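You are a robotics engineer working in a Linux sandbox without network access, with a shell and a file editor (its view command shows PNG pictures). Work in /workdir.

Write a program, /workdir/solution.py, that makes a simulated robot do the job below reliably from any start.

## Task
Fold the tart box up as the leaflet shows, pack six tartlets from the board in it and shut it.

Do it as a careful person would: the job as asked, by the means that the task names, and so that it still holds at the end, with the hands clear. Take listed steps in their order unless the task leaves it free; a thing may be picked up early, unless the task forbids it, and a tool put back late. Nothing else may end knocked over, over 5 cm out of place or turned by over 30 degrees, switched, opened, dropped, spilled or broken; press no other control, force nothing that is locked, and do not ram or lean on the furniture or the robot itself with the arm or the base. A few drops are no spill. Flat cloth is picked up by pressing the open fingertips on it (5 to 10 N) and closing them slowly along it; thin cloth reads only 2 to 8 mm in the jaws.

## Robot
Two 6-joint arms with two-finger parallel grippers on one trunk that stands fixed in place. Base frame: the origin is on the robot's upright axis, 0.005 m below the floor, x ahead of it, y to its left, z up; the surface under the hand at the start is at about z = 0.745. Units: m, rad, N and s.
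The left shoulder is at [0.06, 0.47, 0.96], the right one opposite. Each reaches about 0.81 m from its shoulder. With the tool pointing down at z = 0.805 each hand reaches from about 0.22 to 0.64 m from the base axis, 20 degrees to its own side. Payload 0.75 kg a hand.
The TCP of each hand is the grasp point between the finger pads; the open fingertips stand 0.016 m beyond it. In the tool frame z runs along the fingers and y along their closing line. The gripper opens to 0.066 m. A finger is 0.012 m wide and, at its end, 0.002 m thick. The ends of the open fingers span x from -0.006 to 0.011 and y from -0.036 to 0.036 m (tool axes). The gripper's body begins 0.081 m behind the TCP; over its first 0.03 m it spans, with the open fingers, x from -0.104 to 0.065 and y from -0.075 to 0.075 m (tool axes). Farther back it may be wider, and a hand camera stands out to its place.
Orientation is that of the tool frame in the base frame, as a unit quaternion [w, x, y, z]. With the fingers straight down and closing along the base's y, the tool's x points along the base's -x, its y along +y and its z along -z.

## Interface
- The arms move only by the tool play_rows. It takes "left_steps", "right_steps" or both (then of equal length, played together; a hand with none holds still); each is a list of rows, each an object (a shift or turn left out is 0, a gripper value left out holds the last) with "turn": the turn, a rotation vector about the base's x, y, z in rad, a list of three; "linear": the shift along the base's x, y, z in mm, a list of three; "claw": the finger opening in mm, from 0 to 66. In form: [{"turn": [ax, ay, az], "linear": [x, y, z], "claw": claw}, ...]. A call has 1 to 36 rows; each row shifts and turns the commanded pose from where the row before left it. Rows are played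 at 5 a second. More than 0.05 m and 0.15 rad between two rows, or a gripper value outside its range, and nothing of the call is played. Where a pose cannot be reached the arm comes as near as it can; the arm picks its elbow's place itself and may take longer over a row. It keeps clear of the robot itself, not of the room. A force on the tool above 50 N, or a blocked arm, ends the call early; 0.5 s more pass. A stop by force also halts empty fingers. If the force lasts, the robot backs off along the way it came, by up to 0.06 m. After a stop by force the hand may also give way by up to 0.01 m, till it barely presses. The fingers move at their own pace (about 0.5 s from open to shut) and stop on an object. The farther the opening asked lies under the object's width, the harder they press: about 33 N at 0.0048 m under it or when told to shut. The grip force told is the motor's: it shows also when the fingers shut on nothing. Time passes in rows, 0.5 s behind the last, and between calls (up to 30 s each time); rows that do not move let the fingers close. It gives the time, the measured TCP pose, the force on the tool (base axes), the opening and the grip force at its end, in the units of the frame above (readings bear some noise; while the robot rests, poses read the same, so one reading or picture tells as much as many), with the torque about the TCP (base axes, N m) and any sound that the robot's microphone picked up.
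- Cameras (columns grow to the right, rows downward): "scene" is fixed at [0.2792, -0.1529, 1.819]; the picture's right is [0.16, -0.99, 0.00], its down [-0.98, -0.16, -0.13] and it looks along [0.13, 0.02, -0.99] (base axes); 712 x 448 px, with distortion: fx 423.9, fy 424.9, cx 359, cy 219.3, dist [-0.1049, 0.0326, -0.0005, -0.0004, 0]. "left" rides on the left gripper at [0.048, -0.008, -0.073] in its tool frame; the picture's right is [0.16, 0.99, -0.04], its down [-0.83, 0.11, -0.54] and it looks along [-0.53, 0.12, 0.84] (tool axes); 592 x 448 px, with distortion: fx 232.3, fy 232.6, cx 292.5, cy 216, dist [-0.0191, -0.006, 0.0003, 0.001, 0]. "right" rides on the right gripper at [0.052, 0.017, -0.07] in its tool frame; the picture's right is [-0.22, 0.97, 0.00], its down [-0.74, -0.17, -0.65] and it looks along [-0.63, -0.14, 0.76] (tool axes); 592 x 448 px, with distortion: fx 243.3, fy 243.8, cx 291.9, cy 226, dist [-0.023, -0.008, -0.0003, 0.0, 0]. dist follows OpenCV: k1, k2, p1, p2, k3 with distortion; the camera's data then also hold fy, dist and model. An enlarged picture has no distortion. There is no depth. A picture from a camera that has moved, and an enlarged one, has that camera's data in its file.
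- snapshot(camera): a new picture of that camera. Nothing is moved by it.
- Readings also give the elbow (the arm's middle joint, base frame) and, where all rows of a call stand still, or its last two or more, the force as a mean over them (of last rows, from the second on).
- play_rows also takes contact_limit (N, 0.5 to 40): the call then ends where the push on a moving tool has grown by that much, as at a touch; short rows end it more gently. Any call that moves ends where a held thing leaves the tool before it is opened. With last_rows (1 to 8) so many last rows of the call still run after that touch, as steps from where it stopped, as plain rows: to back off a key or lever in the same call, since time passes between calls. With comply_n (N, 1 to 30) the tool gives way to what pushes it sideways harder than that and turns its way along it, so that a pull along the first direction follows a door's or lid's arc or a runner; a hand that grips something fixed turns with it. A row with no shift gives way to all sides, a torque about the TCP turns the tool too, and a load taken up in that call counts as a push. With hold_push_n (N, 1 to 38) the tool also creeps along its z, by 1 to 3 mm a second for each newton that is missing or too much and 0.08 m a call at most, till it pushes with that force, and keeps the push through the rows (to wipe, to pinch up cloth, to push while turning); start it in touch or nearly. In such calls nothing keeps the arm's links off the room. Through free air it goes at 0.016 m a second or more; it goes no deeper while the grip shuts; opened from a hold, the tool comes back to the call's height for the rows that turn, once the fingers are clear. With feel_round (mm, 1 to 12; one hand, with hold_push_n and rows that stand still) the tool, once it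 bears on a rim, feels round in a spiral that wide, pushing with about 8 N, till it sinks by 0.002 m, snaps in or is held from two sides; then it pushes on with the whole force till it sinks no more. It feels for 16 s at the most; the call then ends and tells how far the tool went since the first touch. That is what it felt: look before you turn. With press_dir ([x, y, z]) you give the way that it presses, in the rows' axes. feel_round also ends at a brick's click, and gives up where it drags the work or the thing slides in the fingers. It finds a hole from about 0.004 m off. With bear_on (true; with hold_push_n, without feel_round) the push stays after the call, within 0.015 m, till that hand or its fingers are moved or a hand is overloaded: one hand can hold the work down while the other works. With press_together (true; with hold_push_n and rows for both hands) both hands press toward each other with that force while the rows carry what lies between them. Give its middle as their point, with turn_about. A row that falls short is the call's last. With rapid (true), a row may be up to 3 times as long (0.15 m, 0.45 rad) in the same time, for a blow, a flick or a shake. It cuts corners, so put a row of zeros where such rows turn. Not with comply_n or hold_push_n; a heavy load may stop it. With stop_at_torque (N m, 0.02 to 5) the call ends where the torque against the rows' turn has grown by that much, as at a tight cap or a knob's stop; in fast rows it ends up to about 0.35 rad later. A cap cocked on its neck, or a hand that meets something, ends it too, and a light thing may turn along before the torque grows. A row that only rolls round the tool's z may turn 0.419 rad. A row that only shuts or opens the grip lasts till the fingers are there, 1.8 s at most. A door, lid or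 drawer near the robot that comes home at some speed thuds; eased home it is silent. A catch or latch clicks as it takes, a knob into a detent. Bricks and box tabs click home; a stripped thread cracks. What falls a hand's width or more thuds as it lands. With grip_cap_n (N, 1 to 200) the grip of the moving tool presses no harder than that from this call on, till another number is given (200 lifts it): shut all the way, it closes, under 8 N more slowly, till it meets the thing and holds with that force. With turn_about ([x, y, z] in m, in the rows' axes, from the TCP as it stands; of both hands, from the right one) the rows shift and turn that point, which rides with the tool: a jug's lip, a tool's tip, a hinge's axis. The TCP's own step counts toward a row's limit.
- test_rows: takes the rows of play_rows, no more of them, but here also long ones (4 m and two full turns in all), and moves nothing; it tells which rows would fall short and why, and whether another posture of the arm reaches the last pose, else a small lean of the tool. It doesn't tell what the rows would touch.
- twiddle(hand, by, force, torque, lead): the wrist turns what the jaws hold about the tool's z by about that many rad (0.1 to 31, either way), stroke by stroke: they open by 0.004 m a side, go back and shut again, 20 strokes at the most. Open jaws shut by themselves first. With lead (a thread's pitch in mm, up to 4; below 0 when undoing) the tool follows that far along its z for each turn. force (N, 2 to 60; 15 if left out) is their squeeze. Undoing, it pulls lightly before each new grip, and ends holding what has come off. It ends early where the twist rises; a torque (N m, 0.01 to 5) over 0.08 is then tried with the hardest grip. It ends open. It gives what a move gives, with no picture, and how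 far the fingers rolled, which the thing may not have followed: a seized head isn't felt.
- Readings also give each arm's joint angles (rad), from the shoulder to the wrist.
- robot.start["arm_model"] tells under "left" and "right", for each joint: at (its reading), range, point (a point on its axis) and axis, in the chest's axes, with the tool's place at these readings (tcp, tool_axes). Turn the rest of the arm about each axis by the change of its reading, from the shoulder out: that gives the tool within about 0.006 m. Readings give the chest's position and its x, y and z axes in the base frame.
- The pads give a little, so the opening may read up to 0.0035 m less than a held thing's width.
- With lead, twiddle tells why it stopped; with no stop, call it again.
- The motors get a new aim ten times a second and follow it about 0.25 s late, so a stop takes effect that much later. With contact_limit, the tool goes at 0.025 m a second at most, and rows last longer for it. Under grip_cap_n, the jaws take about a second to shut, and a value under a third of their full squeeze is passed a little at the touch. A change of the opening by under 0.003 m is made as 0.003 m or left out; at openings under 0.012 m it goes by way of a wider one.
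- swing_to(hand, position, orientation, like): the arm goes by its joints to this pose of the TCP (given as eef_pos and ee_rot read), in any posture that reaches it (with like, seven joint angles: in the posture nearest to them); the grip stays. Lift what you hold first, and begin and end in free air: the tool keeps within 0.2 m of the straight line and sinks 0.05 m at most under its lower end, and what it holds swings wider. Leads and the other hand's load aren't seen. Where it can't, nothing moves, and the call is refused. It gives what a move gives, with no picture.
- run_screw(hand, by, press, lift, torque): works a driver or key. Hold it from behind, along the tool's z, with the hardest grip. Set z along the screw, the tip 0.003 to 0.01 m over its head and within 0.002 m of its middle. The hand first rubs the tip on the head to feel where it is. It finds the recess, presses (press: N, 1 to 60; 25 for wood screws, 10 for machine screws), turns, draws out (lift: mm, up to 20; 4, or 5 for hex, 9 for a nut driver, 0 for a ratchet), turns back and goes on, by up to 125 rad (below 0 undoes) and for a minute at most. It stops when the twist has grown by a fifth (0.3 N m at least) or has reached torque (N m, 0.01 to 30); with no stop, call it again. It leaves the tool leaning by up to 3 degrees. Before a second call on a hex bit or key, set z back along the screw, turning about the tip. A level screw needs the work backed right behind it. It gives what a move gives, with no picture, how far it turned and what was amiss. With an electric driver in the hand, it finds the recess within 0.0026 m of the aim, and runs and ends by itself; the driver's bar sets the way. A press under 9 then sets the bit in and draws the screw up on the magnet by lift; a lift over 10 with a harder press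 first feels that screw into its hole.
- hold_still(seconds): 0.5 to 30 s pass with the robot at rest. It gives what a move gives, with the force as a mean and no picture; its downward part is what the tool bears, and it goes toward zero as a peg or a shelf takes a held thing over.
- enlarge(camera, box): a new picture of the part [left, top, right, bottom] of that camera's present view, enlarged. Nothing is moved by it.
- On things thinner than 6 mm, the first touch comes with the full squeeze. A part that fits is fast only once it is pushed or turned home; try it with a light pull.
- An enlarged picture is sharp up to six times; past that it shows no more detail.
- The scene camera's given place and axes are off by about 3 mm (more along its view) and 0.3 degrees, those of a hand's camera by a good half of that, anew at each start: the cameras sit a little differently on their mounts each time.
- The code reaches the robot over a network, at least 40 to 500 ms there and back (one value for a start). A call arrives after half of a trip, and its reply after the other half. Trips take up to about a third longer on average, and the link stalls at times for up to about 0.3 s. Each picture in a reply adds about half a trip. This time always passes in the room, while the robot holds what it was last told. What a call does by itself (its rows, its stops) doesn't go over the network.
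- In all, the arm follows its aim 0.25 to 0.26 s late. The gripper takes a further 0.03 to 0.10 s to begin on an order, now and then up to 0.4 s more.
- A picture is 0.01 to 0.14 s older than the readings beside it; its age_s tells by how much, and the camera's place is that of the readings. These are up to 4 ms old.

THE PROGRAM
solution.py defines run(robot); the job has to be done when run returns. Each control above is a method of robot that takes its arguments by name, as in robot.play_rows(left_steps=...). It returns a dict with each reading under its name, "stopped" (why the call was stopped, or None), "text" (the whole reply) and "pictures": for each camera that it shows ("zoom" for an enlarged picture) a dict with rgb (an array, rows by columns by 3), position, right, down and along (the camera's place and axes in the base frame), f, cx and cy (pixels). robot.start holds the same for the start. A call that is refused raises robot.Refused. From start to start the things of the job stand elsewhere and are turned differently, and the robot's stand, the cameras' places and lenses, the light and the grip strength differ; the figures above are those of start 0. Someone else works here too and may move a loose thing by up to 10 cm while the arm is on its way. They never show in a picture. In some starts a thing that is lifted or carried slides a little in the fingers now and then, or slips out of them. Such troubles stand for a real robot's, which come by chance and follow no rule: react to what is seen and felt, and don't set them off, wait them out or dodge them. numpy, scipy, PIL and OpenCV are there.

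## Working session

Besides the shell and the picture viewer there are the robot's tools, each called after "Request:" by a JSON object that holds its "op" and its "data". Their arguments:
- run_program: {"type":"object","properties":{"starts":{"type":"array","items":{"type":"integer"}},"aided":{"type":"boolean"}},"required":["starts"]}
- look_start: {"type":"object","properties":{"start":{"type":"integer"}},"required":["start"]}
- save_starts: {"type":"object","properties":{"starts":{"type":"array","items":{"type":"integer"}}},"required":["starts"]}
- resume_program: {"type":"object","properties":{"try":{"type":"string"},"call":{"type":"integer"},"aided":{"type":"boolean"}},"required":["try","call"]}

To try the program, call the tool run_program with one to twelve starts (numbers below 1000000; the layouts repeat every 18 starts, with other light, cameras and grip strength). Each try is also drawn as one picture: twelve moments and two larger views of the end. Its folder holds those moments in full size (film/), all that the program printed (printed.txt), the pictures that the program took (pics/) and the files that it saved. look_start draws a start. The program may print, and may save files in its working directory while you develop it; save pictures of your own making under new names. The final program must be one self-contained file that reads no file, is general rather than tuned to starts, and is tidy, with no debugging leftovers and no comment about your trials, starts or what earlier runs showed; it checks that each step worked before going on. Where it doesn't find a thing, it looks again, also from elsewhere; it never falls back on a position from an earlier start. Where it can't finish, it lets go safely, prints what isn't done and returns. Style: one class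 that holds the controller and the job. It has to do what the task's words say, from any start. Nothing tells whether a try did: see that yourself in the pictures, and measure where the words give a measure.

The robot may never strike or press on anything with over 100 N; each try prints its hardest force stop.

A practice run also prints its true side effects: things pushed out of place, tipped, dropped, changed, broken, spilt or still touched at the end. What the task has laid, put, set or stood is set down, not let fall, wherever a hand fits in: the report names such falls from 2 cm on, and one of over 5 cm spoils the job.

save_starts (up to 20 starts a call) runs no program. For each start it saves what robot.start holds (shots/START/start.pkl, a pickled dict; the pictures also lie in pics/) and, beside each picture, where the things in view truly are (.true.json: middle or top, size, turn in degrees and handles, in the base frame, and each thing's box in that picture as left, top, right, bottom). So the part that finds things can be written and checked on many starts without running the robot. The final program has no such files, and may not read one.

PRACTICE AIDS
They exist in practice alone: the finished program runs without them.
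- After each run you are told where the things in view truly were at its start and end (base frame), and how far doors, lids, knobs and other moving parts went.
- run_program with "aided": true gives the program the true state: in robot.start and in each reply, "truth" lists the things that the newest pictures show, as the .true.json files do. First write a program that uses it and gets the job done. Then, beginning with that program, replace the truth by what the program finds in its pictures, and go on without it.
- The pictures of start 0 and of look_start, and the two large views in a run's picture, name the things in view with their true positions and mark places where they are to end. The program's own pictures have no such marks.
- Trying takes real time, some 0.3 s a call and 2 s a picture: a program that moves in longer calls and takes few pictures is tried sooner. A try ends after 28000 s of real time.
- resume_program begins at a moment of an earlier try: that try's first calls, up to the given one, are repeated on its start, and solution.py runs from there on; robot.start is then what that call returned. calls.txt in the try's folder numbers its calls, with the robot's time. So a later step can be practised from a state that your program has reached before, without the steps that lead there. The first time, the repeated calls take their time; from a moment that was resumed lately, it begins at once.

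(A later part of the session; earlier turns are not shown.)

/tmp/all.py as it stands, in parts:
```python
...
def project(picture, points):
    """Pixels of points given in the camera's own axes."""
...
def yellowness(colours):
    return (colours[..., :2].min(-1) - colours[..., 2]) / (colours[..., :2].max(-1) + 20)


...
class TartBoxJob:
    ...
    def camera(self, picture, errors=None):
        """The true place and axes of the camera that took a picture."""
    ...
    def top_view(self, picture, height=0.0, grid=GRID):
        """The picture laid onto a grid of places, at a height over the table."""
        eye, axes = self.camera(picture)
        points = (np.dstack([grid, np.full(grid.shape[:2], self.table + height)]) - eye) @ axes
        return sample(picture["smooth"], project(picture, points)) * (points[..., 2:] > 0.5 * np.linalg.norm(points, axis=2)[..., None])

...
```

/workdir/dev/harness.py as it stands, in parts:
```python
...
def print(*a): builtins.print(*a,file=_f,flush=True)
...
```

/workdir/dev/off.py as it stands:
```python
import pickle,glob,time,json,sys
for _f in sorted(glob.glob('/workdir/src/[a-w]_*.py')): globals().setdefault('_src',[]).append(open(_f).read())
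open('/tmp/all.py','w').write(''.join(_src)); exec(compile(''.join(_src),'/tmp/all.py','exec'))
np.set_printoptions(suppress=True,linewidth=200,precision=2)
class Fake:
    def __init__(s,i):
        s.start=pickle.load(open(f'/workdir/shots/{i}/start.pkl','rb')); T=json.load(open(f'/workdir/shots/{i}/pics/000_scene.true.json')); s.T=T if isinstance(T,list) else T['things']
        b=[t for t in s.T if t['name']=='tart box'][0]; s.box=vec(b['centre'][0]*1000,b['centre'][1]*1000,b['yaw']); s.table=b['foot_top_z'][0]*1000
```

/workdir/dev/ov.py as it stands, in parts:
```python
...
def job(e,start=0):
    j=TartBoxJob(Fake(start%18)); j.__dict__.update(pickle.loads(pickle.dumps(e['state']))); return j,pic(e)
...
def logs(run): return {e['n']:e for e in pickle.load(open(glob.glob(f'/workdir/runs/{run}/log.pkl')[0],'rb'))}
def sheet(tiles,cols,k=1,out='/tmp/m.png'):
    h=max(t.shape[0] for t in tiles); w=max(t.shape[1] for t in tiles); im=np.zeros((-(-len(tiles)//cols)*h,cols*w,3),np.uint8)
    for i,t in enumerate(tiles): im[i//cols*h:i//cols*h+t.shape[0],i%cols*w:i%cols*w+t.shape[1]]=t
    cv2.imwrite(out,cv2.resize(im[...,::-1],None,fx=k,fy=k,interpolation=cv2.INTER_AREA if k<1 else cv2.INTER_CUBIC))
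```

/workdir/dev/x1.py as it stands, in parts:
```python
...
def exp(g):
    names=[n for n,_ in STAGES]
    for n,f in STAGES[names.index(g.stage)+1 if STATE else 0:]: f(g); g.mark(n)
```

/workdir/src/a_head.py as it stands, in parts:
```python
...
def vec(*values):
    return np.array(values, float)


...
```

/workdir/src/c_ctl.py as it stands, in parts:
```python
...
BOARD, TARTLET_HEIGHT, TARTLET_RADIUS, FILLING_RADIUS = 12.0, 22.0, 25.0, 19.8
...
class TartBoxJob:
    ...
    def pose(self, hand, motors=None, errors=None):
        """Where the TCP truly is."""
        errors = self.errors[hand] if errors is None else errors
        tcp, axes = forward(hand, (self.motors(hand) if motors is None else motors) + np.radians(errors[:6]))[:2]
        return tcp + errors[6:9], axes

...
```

```bash
cd /workdir && cat dev/harness.py dev/x1.py dev/x2.py dev/dry.py dev/ov.py dev/sub.py
```

```text
import zlib, pickle, builtins, traceback, time
np.set_printoptions(suppress=True, linewidth=200, precision=1)
_f=open('out.txt','w')
def print(*a): builtins.print(*a,file=_f,flush=True)
_s=lambda a,k=1:'('+' '.join('%.*f'%(k,x) for x in a)+')'
_n=lambda n:''.join(w[0] for w in n.split())
class Dev(TartBoxJob):
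    def __init__(s,robot):
        super().__init__(robot); s.n=0; s.T={}; s.log=[]; s.tips={h:0 for h in HANDS}; s.shown={}; s.t0=None; s.quiet=False; s.looking=None; s.take(robot.start)
    def take(s,r):
        for t in r.get('truth',[]):
            if t['name']!='tartlet': s.T[t['name'].replace('tart box ','')]=t
        N={t['name']:t for t in r.get('truth',[])}
        if 'tart box lid' in N and 'tart box' in N and 'tart box back wall' not in N:
            b=N['tart box']; d=(np.array(N['tart box lid']['pivot'])-b['centre'])*1000@about(Z,b['yaw']); s.T['back wall']=dict(now=bearing((d[1]-86.5,d[2]-b['tilt']*1.5))-b['tilt'])
        if 'truth' in r: s.fresh=[t['name'].replace('tart box ','') for t in r['truth']]; s.tarts=[t for t in r['truth'] if t['name']=='tartlet']
    def call(s,c,**k):
        s.n+=1; r=super().call(c,**k); s.take(r)
        if c!='snapshot' and c!='enlarge':
            extra=[l for l in r['text'].split('\n') if not l.startswith(('time','left_','right_','chest','left joints','right joints','stops so far','head pan'))]
            if extra: print('  !!',[e[:200] for e in extra])
        return r
    def tbox(s):
        b=s.T['tart box']; t=vec(b['centre'][0]*1000,b['centre'][1]*1000,b['yaw'])
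        if s.t0 is None: s.t0=s.box-t
        return t+s.t0
    def truth(s):
        if not s.T: return ''
        d=s.tbox()-s.box; now={'box':(_s(np.r_[d[:2]@about(Z,s.box[2])[:2,:2],d[2]],0) if abs(d).max()>1.6 else '0')+('tilt%g'%s.T['tart box']['tilt'] if s.T['tart box']['tilt'] else '')}
        now.update({_n(n):'%.0f'%(round(t['now'])+0.) for n,t in s.T.items() if 'now' in t})
        o=' '.join('%s=%s'%kv for kv in now.items() if s.shown.get(kv[0],'0')!=kv[1]); s.shown=now; return o
    def sync(s,box=True):
        s.angles.update({n:t['now'] for n,t in s.T.items() if n in s.angles})
        if box: s.box=s.tbox()
    def move(s,left=(),right=(),**k):
        import sys; fr=sys._getframe(1); n=s.n
        while fr.f_code.co_name in ('settle','travel','follow'): fr=fr.f_back
        tag=fr.f_code.co_name; K=SPLIT.get(tag)
        if K and (not len(left) or not len(right)):
            for i in range(0,max(len(left),len(right)),K): s.move1(tag,left[i:i+K],right[i:i+K],**k)
        else: s.move1(tag,left,right,**k)
    def move1(s,tag,left,right,**k):
        n=s.n
        try: super().move(left,right,**k)
        finally:
            for h,w in zip(HANDS,(left,right)):
                if len(w): SERVO.append((s.n,tag,h,s.joints(h,*s.wanted[h]),s.motors(h),s.heading[h].copy(),s.lead[h].copy(),s.push[h],s.reading[h+'_contact_force']))
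            o='%d %s:'%(s.n,tag); c,B=s.box_frame()
            for h,w in zip(HANDS,(left,right)):
                if not len(w):
                    if tag in SPLIT and s.push[h].any(): o+=' %sF%s'%(h[0],_s(s.reading[h+'_contact_force']@B,0))
                    continue
                p,R=s.pose(h); g=s.gap(h); sd=np.sign(w[-1]['tip'][1]); tp=lambda k:_s((p+R@vec(3,k*(g/2+1),16)-c)@B)
                o+=' %s%s%s F%s g%.1f/%.0f'%(h[0].upper(),tp(sd),tp(-sd) if sd else '',_s(s.reading[h+'_contact_force']@B,0),g,s.reading[h+'_grip_force'])+(' z%s y%s'%(_s(R[:,2]@B,2),_s(R[:,1]@B,2)) if tag in SPLIT else '')
            if s.n>n and not s.quiet and tag not in QUIET: print(o,s.truth())
    def picture(s,camera,reply=None):
        p=super().picture(camera,reply)
        if reply is not s.robot.start: s.log.append(dict(n=s.n,pic={k:v for k,v in p.items() if k not in('smooth','rgb')},png=cv2.imencode('.png',p['rgb'])[1],state=s.state(),look=s.looking,motors={h:s.motors(h) for h in HANDS},gaps={h:s.gap(h) for h in HANDS}))
        return p
    def state(s): return pickle.loads(pickle.dumps({k:v for k,v in s.__dict__.items() if k not in('overview','robot','log','reading','heights','room','support','board')}))
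    def close_up(s,*a):
        p=super().close_up(*a)
        if s.looking and AIDED: s.sync(False)
        return p
    def look(s,*a,**k):
        b=s.box.copy(); an=dict(s.angles); s.looking=(s.n,a,k)
        if AIDED: s.sync(False)
        try: r=super().look(*a,**k)
        finally: s.looking=None
        d=s.box-b
        print('%d look'%s.n,_s(np.r_[d[:2]@about(Z,b[2])[:2,:2],d[2]],0),' '.join('%s~%.0f'%(_n(n),s.angles[n]) for n in dict(a[0] if a else ())),'%d/%d'%(r[1].sum(),r[2].sum()),s.truth())
        if AIDED:
            s.sync(False); d=s.tbox()-s.box
            if abs(d).max()>4: s.sync()
        return r
    def mark(s,name): open('state_%s.pkl'%name,'wb').write(zlib.compress(pickle.dumps({**s.state(),**{k:np.minimum(s.__dict__[k],250).astype(s.__dict__[k].dtype).round() for k in ('heights','room','support','board') if k in s.__dict__},'stage':name}))); print('== mark',name,s.n,'t=%.0f'%s.reading['time'])
SERVO=[]; SPLIT={}
QUIET={'calibrate','park','hover','hold_down','approach','lift_off','pry','carry','release_box','hold_box','transfer','bring','hover','bend','crease','fold_front_ear','seat_far_ear','fold_back_ears','raise_back_wall'}
STATE=None; AIDED=True
def run(robot):
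    g=Dev(robot)
    if STATE: g.__dict__.update(pickle.loads(zlib.decompress(STATE))); g.take(robot.start); g.overview=g.picture('scene')
    try: exp(g)
    except Trouble as e: print('TROUBLE',e,[f.name for f in traceback.extract_tb(e.__traceback__)])
    except Exception: print(traceback.format_exc()[-700:])
    finally: g.mark('end'); pickle.dump(g.log,open('log.pkl','wb')); pickle.dump(SERVO,open('servo.pkl','wb'))
def survey(g):
    for h in HANDS: g.wake(h)
    g.park(*HANDS); g.map_table(g.find_blank()); g.tbox()
    g.close_up(np.c_[GRID[g.board>0],np.full(g.board.sum(),g.table)],20)
    g.calibrate('left',8); g.park('left'); g.calibrate('right',6); g.park('right'); g.look()
STAGES=[('cal',survey),('sides',Dev.fold_sides),('front',Dev.fold_front),('back',Dev.fold_back),('packed',Dev.pack),('shut',Dev.shut_lid)]
def exp(g):
    names=[n for n,_ in STAGES]
    for n,f in STAGES[names.index(g.stage)+1 if STATE else 0:]: f(g); g.mark(n)
def exp(g):
    SPLIT.update(shut_lid=1,lower=1)
    g.shut_lid(); g.call('hold_still',seconds=10); g.look()
# dry run of solution.py on parked pictures of runs: python3 dev/dry.py 067_start3 ...   (reach / room only)
import os,pickle,sys,time; os.chdir('/tmp'); G={}; exec(compile(open('/workdir/solution.py').read(),'/workdir/solution.py','exec'),G); globals().update({k:v for k,v in G.items() if k!='print'})
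G['print']=lambda *a:print(*a) if a[0] in('goal','plan') else None
class Dry(Dev):
    def pose(s,h,*a,**k): return s.wanted[h] if hasattr(s,'wanted') and not a else super().pose(h,*a,**k)
    def motors(s,h):
        q=s.joints(h,*s.wanted[h]) if hasattr(s,'wanted') else None
        return super().motors(h) if q is None else q
    def gap(s,h): return s.claw[h] or 50
    def play(s,c,o):
        for h in c[-1]: s.claw[h]=c[-1][h][2]
        s.rows+=len(c)+5; s.clicks+=1; return [],None
    def move(s,left=(),right=(),**k):
        fr=sys._getframe(1)
        while fr.f_code.co_name in('settle','travel','follow','approach','park'): fr=fr.f_back
        tag='%s:%d'%(fr.f_code.co_name,fr.f_lineno)
        W=[list(w) or [s.here(h)] for h,w in zip(HANDS,(left,right))]
        r=room_between(*map(hand_balls,W)); bad=['%s%d/%d'%(h[0],i,len(w)) for h,w in zip(HANDS,(left,right)) for i,p in enumerate(w) if not s.can_reach(h,p,0)]
        if (r<5 or bad) and tag!=getattr(s,'ltag',0): s.ltag=tag; print('  ',tag,'room %.0f'%r,*bad[:6])
        TartBoxJob.move(s,left,right,**k)
    def call(s,*a,**k): return s.reading
    sync=mark=look=wake=lambda s,*a,**k:None
def make(run):
    class R: start=pickle.load(open('/workdir/shots/%d/start.pkl'%(int(run.split('start')[1])%18),'rb'))
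    R.start['left_grip_force']=10
    L=pickle.load(open('/workdir/runs/%s/log.pkl'%run,'rb')); g=Dry(R); g.rows=0; st=[e for e in L if e['look']][0]['state']
    for k in('box','table','errors'): setattr(g,k,st[k])
    p=dict(L[0]['pic']); p['rgb']=cv2.imdecode(L[0]['png'],1); p['smooth']=cv2.GaussianBlur(p['rgb'].astype(np.float32),(0,0),.7)
    g.park(*HANDS); g.map_table(p); return g
if __name__=='__main__':
  for run in sys.argv[1:]:
    print(run); g=make(run); t=time.time()
    try:
        for n,f in STAGES[1:]: n=='packed' or f(g)
        print('dry ok, cpu %.0f s, sim %.0f s'%(time.time()-t,g.rows/5))
    except Trouble as e: print('TROUBLE',e,['%s:%d'%(f.name,f.lineno) for f in traceback.extract_tb(e.__traceback__)])
exec(open('/workdir/dev/off.py').read())
def pic(e):
    p=dict(e['pic']); p['rgb']=cv2.imdecode(e['png'],1); p['smooth']=cv2.GaussianBlur(p['rgb'].astype(np.float32),(0,0),.7); return p
def job(e,start=0):
    j=TartBoxJob(Fake(start%18)); j.__dict__.update(pickle.loads(pickle.dumps(e['state']))); return j,pic(e)
def draw(j,p,k=1):
    o=cv2.resize(p['rgb'],None,fx=k,fy=k,interpolation=cv2.INTER_CUBIC); eye,ax=j.seen_from_box(j.camera(p)); m=match_outline(p,eye,ax,j.angles,5)
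    if m:
        P=project(p,(place_points(panel_frames(j.angles),m['panel'],m['flat'])-eye)@ax)
        for u,v in zip(P,m['pixel']): cv2.circle(o,tuple(np.round((v+.5)*k-.5).astype(int).tolist()),1,(0,0,255),-1); cv2.circle(o,tuple(np.round((u+.5)*k-.5).astype(int).tolist()),1,(255,0,0),-1)
    return o
def logs(run): return {e['n']:e for e in pickle.load(open(glob.glob(f'/workdir/runs/{run}/log.pkl')[0],'rb'))}
def sheet(tiles,cols,k=1,out='/tmp/m.png'):
    h=max(t.shape[0] for t in tiles); w=max(t.shape[1] for t in tiles); im=np.zeros((-(-len(tiles)//cols)*h,cols*w,3),np.uint8)
    for i,t in enumerate(tiles): im[i//cols*h:i//cols*h+t.shape[0],i%cols*w:i%cols*w+t.shape[1]]=t
    cv2.imwrite(out,cv2.resize(im[...,::-1],None,fx=k,fy=k,interpolation=cv2.INTER_AREA if k<1 else cv2.INTER_CUBIC))
def sub(f,a,b,n=1):
    f='/workdir/'+f; s=open(f).read(); assert s.count(a)>=1,(f,a); assert n==0 or s.count(a)==1,('many',f,a); open(f,'w').write(s.replace(a,b))
def put(f,name,text):
    """replace def name (method or function) by text"""
    import re
    f='/workdir/'+f; s=open(f).read(); m=re.search(r'^( *)def %s\('%name,s,re.M); assert m,(f,name)
    e=re.search(r'\n+(?= {0,%d}\S)'%len(m[1]),s[m.start():]); j=m.start()+e.start() if e else len(s.rstrip('\n'))
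    open(f,'w').write(s[:m.start()]+text.strip('\n')+s[j:] if text.strip() else s[:m.start()].rstrip('\n')+s[j:])
```

```bash
cd /workdir && ls runs/097_start11 runs/097_start11/film | head -40 && cat runs/097_start11/out.txt | cut -c1-150 | head -60
```

```text
runs/097_start11:
calls.txt
film
film.png
log.pkl
out.txt
pics
printed.txt
servo.pkl
solution.py
state_cal.pkl
state_ears.pkl
state_end.pkl
state_sides.pkl

runs/097_start11/film:
00_0s.png
01_19s.png
02_40s.png
03_66s.png
04_95s.png
05_124s.png
06_157s.png
07_203s.png
08_255s.png
09_324s.png
10_389s.png
11_466s.png
blank [281.7 371.3   6. ] 746.0 198 1
left [ 0.9  0.1 -0.4 -2.2  2.3  4.9  5.8  2.  -2.7  0.9  1.3  0.5 -0.1 -0.1  0. ] 936 19
right [ 0.   0.3 -0.1  0.   2.2 -1.8  9.8  0.5 -1.9 -0.6 -0.5  0.6  0.  -0.2 -0. ] 843 38
38 look (0 -0 0)  199/0 
== mark cal 38 t=71
41 look (-0 0 -0) rs~0 302/2 
56 look (1 -0 0) rs~59 268/2 rs=55
goal right side [372. 308.   5.] [16.]
60 look (2 0 -2)  273/64 
65 look (6 1 1) rs~77 254/81 box=(-2 0 0) rs=75 rbe=-2 rfe=-2
goal left side [388.  304.    7.5] [8.]
70 look (6 1 -0)  270/65 box=(-2 -0 0)
73 look (-1 -0 -0) ls~3 344/101 box=0
88 look (2 -0 -0) ls~56 336/112 rs=74 ls=55
goal left side [388.  304.    7.5] [8.]
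93 look (4 -3 1)  241/97 box=(-2 -0 -1)
98 look (-1 0 0) ls~80 301/82 box=(-2 1 0) lbe=-6 ls=75 lfe=-6
== mark sides 98 t=272
goal left front ear [380.  304.    7.5] [16.]
102 look (1 3 0)  287/82 box=0
plan 60 -2
110 look (-1 -3 -0) lfe~81 283/76 box=(-2 0 -1) rfe=-1 ls=76 lfe=81
goal right front ear [372. 304.   5.] [16.]
114 look (6 -1 1)  305/57 box=(-2 -0 -0) rs=75
122 look (3 -4 -1) rfe~80 320/58 rs=74 rfe=80 ls=75 lfe=80
goal front [380.  308.    7.5] [16.]
126 look (9 -1 0)  315/61 box=0 rs=75
== mark ears 126 t=389
129 roll_front_wall: L(-86.9 42.8 62.6) F(-3 1 -1) g1.8/32 box=(5 -1 0)tilt8 ls=90
134 roll_front_wall: R(-65.5 -177.2 10.3)(-68.6 -142.7 33.3) F(-7 -10 6) g39.6/0 box=(6 1 0)tilt9 fw=-2 iw=1
135 roll_front_wall: L(-96.0 45.9 29.3) F(1 0 26) g1.8/32 box=(1 3 0) fw=9 wt=5 iw=4
136 roll_front_wall: R(-63.2 -63.7 56.9)(-74.0 -42.0 90.4) F(-5 -12 12) g39.3/0 rfe=115 fw=92 wt=67 ls=89 iw=10 lfe=116
137 roll_front_wall: L(-94.9 41.5 76.8) F(-2 0 -4) g23.7/0 box=(1 4 0) rfe=114 wt=68 ls=88 iw=9 lfe=113
138 look (3 4 1)  234/60 box=0
145 take_over_front_wall: L(56.0 -50.5 39.7)(55.6 -106.5 39.9) F(1 1 9) g54.0/0 rs=89 rfe=90 fw=91 wt=91 ls=89 iw=20 lfe=92
146 take_over_front_wall: R(-77.8 -88.2 81.4)(-88.4 -65.5 115.0) F(4 5 -6) g39.9/0 rs=90 wt=96 ls=90 iw=17
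147 look (-1 1 0)  243/55 
  !! ['stopped in row 9 (left hand): the held thing left the tool; the commanded pose is now the measured one']
150 tuck_inner_wall: L(59.2 -66.9 13.4)(59.3 -92.9 13.7) F(-2 2 10) g24.0/10 box=(-1 -3 -1) fw=90 iw=61 lfe=90
  !! ['stopped in row 1 (left hand): the held thing left the tool; the commanded pose is now the measured one']
153 tuck_inner_wall: L(57.9 -70.0 15.6)(58.0 -92.4 15.6) F(-4 3 2) g20.4/28 box=(-1 -3 -1)tilt1 rs=89 fw=89 wt=89 ls=89 iw=73
154 tuck_inner_wall: L(57.3 -72.6 16.6)(57.4 -92.0 16.6) F(-4 4 1) g17.4/30 box=(-2 -3 -2)tilt1 wt=82 iw=85
155 tuck_inner_wall: L(57.1 -74.7 17.1)(57.1 -91.7 17.1) F(-5 4 1) g15.0/21 box=(-2 -2 -2)tilt1 rs=88 wt=75 ls=88 iw=95
156 tuck_inner_wall: L(57.4 -79.9 17.6)(57.5 -90.0 17.7) F(-4 3 2) g8.1/30 box=(-2 -2 -1)tilt1 fw=90 wt=70 iw=110
157 press_tabs_home: L(57.8 -79.4 13.8)(57.9 -89.5 13.9) F(-4 3 19) g8.1/30 box=0 wt=71 iw=109
TROUBLE the right arm can't follow that way ['run', 'exp', 'fold_front', 'press_tabs_home', 'settle', 'move', 'move1', 'move', 'path']
== mark end 157 t=466
```

```bash
cd /workdir && cat > /tmp/a.py <<'E'
exec(open('dev/ov.py').read())
L=logs('097_start11')
prev=None
for n,e in L.items():
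    t=e['state'].get('tarts')
    if t and e['pic']['camera']=='scene':
        c=sorted([tuple(np.round(np.array(x['centre'])*1000).astype(int).tolist()) for x in t])
        if c!=prev: print(n,c)
        prev=c
E
python3 /tmp/a.py
```

```text
4 [(357, 60, 770), (365, -23, 770), (422, 60, 770), (434, -24, 770), (492, 55, 770), (526, -32, 770)]
138 [(351, 100, 764), (365, -24, 770), (422, 60, 770), (434, -25, 770), (492, 55, 770), (526, -33, 770)]
```

```bash
cd /workdir && sed -n '/mark back/,$p' runs/097_start9/out.txt | cut -c1-130 | head -50; cat > /tmp/a.py <<'E'
exec(open('dev/ov.py').read())
L=logs('097_start9')
ks=[n for n,e in L.items() if e['pic']['camera']=='left' and n>306]
print(ks)
e=L[ks[-1]]; j,p=job(e,9)
t=[np.array(x['centre'])*1000 for x in e['state']['tarts']]; print(np.round(t))
eye,ax=j.camera(p); o=p['rgb'].copy()
for c in t:
    u=project(p,(c+Z*8-eye)@ax); cv2.circle(o,tuple(u.astype(int).tolist()),3,(255,0,0),-1)
sheet([o],1)
E
python3 /tmp/a.py
```

```text
== mark back 306 t=938
307 look (-0 -0 -0)  318/54 
transfer left 27 [350.  12.  12.] 182 45 0
holds [21. 37.] 48.0 1.2
326 look (0 0 0)  322/50 
transfer left 37 [444.  21.  12.] 2 75 0
  !! ['stopped in row 3 (left hand): the held thing left the tool; the commanded pose is now the measured one']
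holds [35. 41.] 44.4 0.1
holds [5. 5.] 44.4 0.0
349 look (-0 -0 -0)  327/50 
transfer left 37 [447.  24.  12.] 2 75 0
holds [34. 43.] 45.2 3.1
372 look (0 0 0)  332/48 
transfer left 37 [360. -56.  12.] 182 -15 9
  !! ['stopped in row 8 (left hand): the held thing left the tool; the commanded pose is now the measured one']
holds [20. 37.] 43.8 5.9
397 look (-0 -0 -0)  330/53 
transfer left 63 [456. -53.  12.] 182 -30 27
holds [33. 36.] 47.6 1.7
423 look (-0 -0 -0)  328/54 
transfer left 78 [ 392. -138.   12.] 2 -60 -36
offset []
431 look (-0 -0 -0)  329/52 
transfer left 78 [ 392. -138.   12.] 2 -60 -36
offset []
439 look (0 -0 0)  331/52 
transfer left 78 [ 392. -138.   12.] 2 -60 -36
offset []
447 look (0 0 0)  331/51 
transfer left 78 [ 392. -138.   12.] 2 -60 -36
offset []
454 look (0 0 0)  329/52 
transfer left 78 [ 392. -138.   12.] 2 -60 -36
offset []
462 look (-0 -0 -0)  330/51 
transfer left 78 [ 392. -138.   12.] 2 -60 -36
offset []
471 look (0 0 0)  332/50 
transfer left 78 [ 392. -138.   12.] 2 -60 -36
offset []
477 look (0 -0 0)  334/50 
transfer left 78 [ 392. -138.   12.] 2 -60 -36
offset []
484 look (0 -0 0)  326/56 
transfer left 78 [ 392. -138.   12.] 2 -60 -36
offset []
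492 look (-0 -0 -0)  329/51 
transfer left 78 [ 392. -138.   12.] 2 -60 -36
offset []
499 look (-0 0 -0)  332/50 
[314, 319, 333, 342, 345, 356, 365, 378, 389, 403, 413, 429, 437, 445, 452, 460, 469, 475, 482, 490, 497, 504, 513, 522, 529, 536, 544, 553, 560, 569, 576, 583, 590, 599, 608, 617]
[[ 377.  126.  761.]
 [ 379.  190.  761.]
 [ 435.  127.  761.]
 [ 430.  193.  761.]
 [ 468. -172.  770.]
 [ 392. -136.  770.]]
```

View /tmp/m.png

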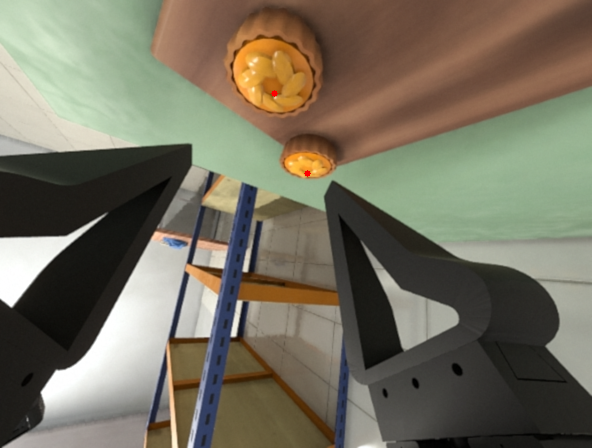

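```bash
cd /workdir && cat > /tmp/a.py <<'E'
exec(open('dev/ov.py').read())
def ring(self,picture,floor,places,margin):
        low, high = places[:, :2].min(0) - margin, places[:, :2].max(0) + margin
        grid = np.dstack(np.mgrid[low[0]:high[0], low[1]:high[1]])
        view = self.top_view(picture, floor + TARTLET_HEIGHT - 2, grid)
        slope = np.array(np.gradient(cv2.GaussianBlur(np.log(np.maximum(view @ vec(1, 1, -1), 0) + 20), (0, 0), 0.6)))
        offsets = np.mgrid[-25:26, -25:26]
        ring = np.exp(-(np.hypot(*offsets) - FILLING_RADIUS) ** 2 / 0.8)
        inwards = -offsets * ring / ring.sum() / FILLING_RADIUS
        fit = sum(cv2.filter2D(part / (np.hypot(*slope) + 0.02), -1, kernel) for part, kernel in zip(slope, inwards))
        found = (fit > 0.3) & (fit == cv2.dilate(fit, np.ones((41, 41)))) & (cv2.blur(yellowness(view), (25, 25)) > 0.18)
        return grid[found],fit[found]
for run in ['097_start0','097_start3','097_start6','097_start9','095_start0','095_start6','095_start17']:
    L=logs(run); out=[]
    for n,e in L.items():
        if e['pic']['camera']=='scene' or e['look'] or n<200: continue
        j,p=job(e,0); h=p['camera']
        if e['gaps'][h]<55: continue
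        tcp,ax=j.pose(h,p['motors']); c=tcp+ax@vec(3,0,7.5)
        T=np.array([np.array(x['centre'])*1000 for x in e['state']['tarts']]).reshape(-1,3)
        g,f=ring(j,p,12,c[None],42)
        d=np.linalg.norm(T[:,:2]-c[:2],axis=1).min() if len(T) else 99
        out.append('%d:d%.0f '%(n,d)+','.join('%.2f@%.0f/%.0f'%(ff,np.linalg.norm(gg-c[:2]),np.linalg.norm(T[:,:2]+j.t0[:2]-gg,axis=1).min() if len(T) else 99) for gg,ff in zip(g,f)))
    print(run,' | '.join(out[:12]))
E
python3 /tmp/a.py
```

```text
097_start0 290:d5 0.86@4/2 | 324:d3 0.85@2/2 | 358:d30 0.70@28/2,0.31@43/48 | 367:d4 0.37@50/37,0.86@3/2 | 401:d4 0.83@2/1,0.39@26/27 | 435:d2 0.84@1/2 | 451:d4 0.84@2/2
097_start3 247:d6 0.82@2/1 | 270:d5 0.83@1/1 | 296:d5 0.83@2/0 | 317:d3 0.81@1/3 | 336:d5 0.80@2/2 | 351:d4 0.80@1/2 | 372:d3 0.79@3/1
097_start6 293:d6 0.83@3/3 | 316:d9 0.84@1/2 | 344:d9 0.84@2/3 | 370:d8 0.83@1/3 | 398:d7 0.84@1/1
097_start9 314:d3 0.77@1/2 | 333:d3 0.80@5/4 | 356:d4 0.80@4/4 | 378:d2 0.77@1/1 | 403:d2 0.78@2/1 | 429:d3 0.52@7/9 | 437:d2 0.52@9/10 | 445:d1 0.53@7/10 | 452:d3 0.53@7/8 | 460:d3 0.54@9/10 | 469:d2 0.52@9/10 | 475:d4 0.52@7/8
095_start0 281:d4 0.85@2/2,0.32@46/48 | 301:d4 0.85@3/2,0.32@25/27 | 318:d2 0.84@1/2 | 339:d4 0.79@3/2 | 355:d2 0.83@1/2 | 375:d4 0.84@2/2,0.44@26/28
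095_start6 305:d9 0.85@1/2 | 322:d9 0.84@0/3 | 344:d7 0.83@2/2 | 361:d91 0.39@13/95 | 369:d8 0.85@1/3 | 392:d6 0.81@3/3 | 408:d6 0.84@3/3 | 430:d8 0.31@48/46,0.81@3/3 | 461:d7 0.86@1/1
095_start17 273:d10 0.83@2/1 | 293:d11 0.84@1/2 | 317:d9 0.85@2/1 | 337:d12 0.79@2/1 | 362:d84  | 369:d10 0.83@3/1 | 390:d8 0.81@3/1
```

```bash
cd /workdir && sed -n '/mark back/,$p' runs/097_start6/out.txt | cut -c1-260 | tail -12; python3 - <<'E'
import pickle,numpy as np
np.set_printoptions(precision=3,suppress=True,linewidth=200)
S=pickle.load(open('/workdir/runs/097_start6/servo.pkl','rb'))
for s in S[-4:]: print(s[0],s[1],s[2],s[3],s[4])
st=pickle.load(open('/workdir/shots/6/start.pkl','rb'))
print([j['range'] for j in st['arm_model']['right']['joints']] if 'joints' in st['arm_model']['right'] else st['arm_model']['right'].keys())
E
```

```text
  !! ['stopped in row 8 (left hand): the held thing left the tool; the commanded pose is now the measured one']
holds [42. 51.] 44.1 2.7
363 look (1 -4 -2)  307/104 
transfer left 94 [ 338. -142.   12.] 185 -60 36
  !! ['stopped in row 8 (left hand): the held thing left the tool; the commanded pose is now the measured one']
holds [40. 50.] 44.4 2.0
391 look (-0 0 -0)  301/105 
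transfer right 67 [ 446. -119.   12.] 5 0 -18
holds [36. 49.] 44.7 2.0
  !! ['right hand out of reach, approached as far as the arm can: row 2 (row 2: joint 2 at its end (1 is at the shoulder); short by 0.009 m and 0.017 rad)']
TROUBLE an arm fell short ['run', 'exp', 'pack', 'transfer', 'move', 'move1', 'move']
== mark end 422 t=1116
418 bring right [ 1.248  1.201  0.56  -0.356  1.337  1.191] [ 1.25   1.229  0.514 -0.357  1.354  1.183]
419 bring right [ 1.248  1.201  0.56  -0.356  1.337  1.191] [ 1.245  1.235  0.5   -0.351  1.361  1.189]
420 bring right [ 1.248  1.201  0.56  -0.356  1.337  1.191] [ 1.25   1.231  0.498 -0.362  1.36   1.195]
422 transfer right None [ 1.249  1.229  0.507 -0.348  1.343  1.186]
dict_keys(['at', 'range', 'point', 'axis', 'slides', 'tcp', 'tool_axes'])
```

```bash
cd /workdir && python3 - <<'E'
import pickle,numpy as np
np.set_printoptions(precision=3,suppress=True,linewidth=200)
st=pickle.load(open('/workdir/shots/6/start.pkl','rb'))
print(np.array(st['arm_model']['right']['range']))
S=pickle.load(open('/workdir/runs/097_start6/servo.pkl','rb'))
for s in S[-12:]: print(s[0],s[1],s[2],s[3],s[4],np.array(s[8]))
E
sed -n '/mark back/,$p' runs/097_start6/out.txt | cut -c1-160 | head -16;  grep -n "goal packing" -A1 runs/097_start6/out.txt
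```

```text
[[-3.054  3.054]
 [-1.815  1.222]
 [ 0.     0.   ]
 [ 0.035  3.107]
 [-3.054  3.054]
 [-1.833  2.199]
 [-3.054  3.054]]
409 bring right [ 1.257  1.109  0.554 -0.35   1.434  1.17 ] [ 1.255  1.144  0.493 -0.335  1.473  1.165] [-1.  -0.9 -1.9]
410 bring right [ 1.257  1.109  0.554 -0.35   1.434  1.17 ] [ 1.26   1.147  0.49  -0.347  1.465  1.166] [-2.4 -4.8 -1.1]
411 bring right [ 1.257  1.109  0.554 -0.35   1.434  1.17 ] [ 1.258  1.144  0.496 -0.348  1.457  1.168] [ 2.2  4.6 -1.5]
413 bring right [ 1.257  1.144  0.594 -0.355  1.362  1.193] [ 1.255  1.187  0.532 -0.357  1.385  1.198] [-1.3 -2.4  2.8]
414 bring right [ 1.257  1.144  0.594 -0.355  1.362  1.193] [ 1.255  1.184  0.549 -0.342  1.374  1.179] [ 4.3 14.1 -3.8]
415 bring right [ 1.257  1.144  0.594 -0.355  1.362  1.193] [ 1.256  1.182  0.548 -0.353  1.379  1.188] [ 0.1 -2.6 -2.2]
416 bring right [ 1.257  1.144  0.594 -0.355  1.362  1.193] [ 1.256  1.183  0.544 -0.353  1.382  1.187] [-0.4 -3.  -2.8]
417 bring right [ 1.248  1.201  0.56  -0.356  1.337  1.191] [ 1.246  1.233  0.518 -0.356  1.345  1.196] [ 0.7  0.7 -0.2]
418 bring right [ 1.248  1.201  0.56  -0.356  1.337  1.191] [ 1.25   1.229  0.514 -0.357  1.354  1.183] [-1.3 -7.5 -0.6]
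419 bring right [ 1.248  1.201  0.56  -0.356  1.337  1.191] [ 1.245  1.235  0.5   -0.351  1.361  1.189] [-2.8 -6.7 -0.1]
420 bring right [ 1.248  1.201  0.56  -0.356  1.337  1.191] [ 1.25   1.231  0.498 -0.362  1.36   1.195] [-0.6 -4.1  0.4]
422 transfer right None [ 1.249  1.229  0.507 -0.348  1.343  1.186] [ 4.  12.9 -3.4]
== mark back 287 t=867
288 look (-0 0 -0)  337/62 
transfer left 40 [409. -22.  12.] 187 90 -9
holds [18. 50.] 44.7 1.7
309 look (0 0 0)  339/62 
transfer left 62 [370. -77.  12.] 187 90 -18
holds [ 9. 49.] 45.8 1.2
337 look (-0 0 -0)  337/64 
transfer left 103 [506. -54.  12.] 187 -45 36
  !! ['stopped in row 8 (left hand): the held thing left the tool; the commanded pose is now the measured one']
holds [42. 51.] 44.1 2.7
363 look (1 -4 -2)  307/104 
transfer left 94 [ 338. -142.   12.] 185 -60 36
  !! ['stopped in row 8 (left hand): the held thing left the tool; the commanded pose is now the measured one']
holds [40. 50.] 44.4 2.0
391 look (-0 0 -0)  301/105 
74:goal packing [364.  136.    7.5] [16.]
75-287 look (1 -2 -0)  341/58 l=-2
```

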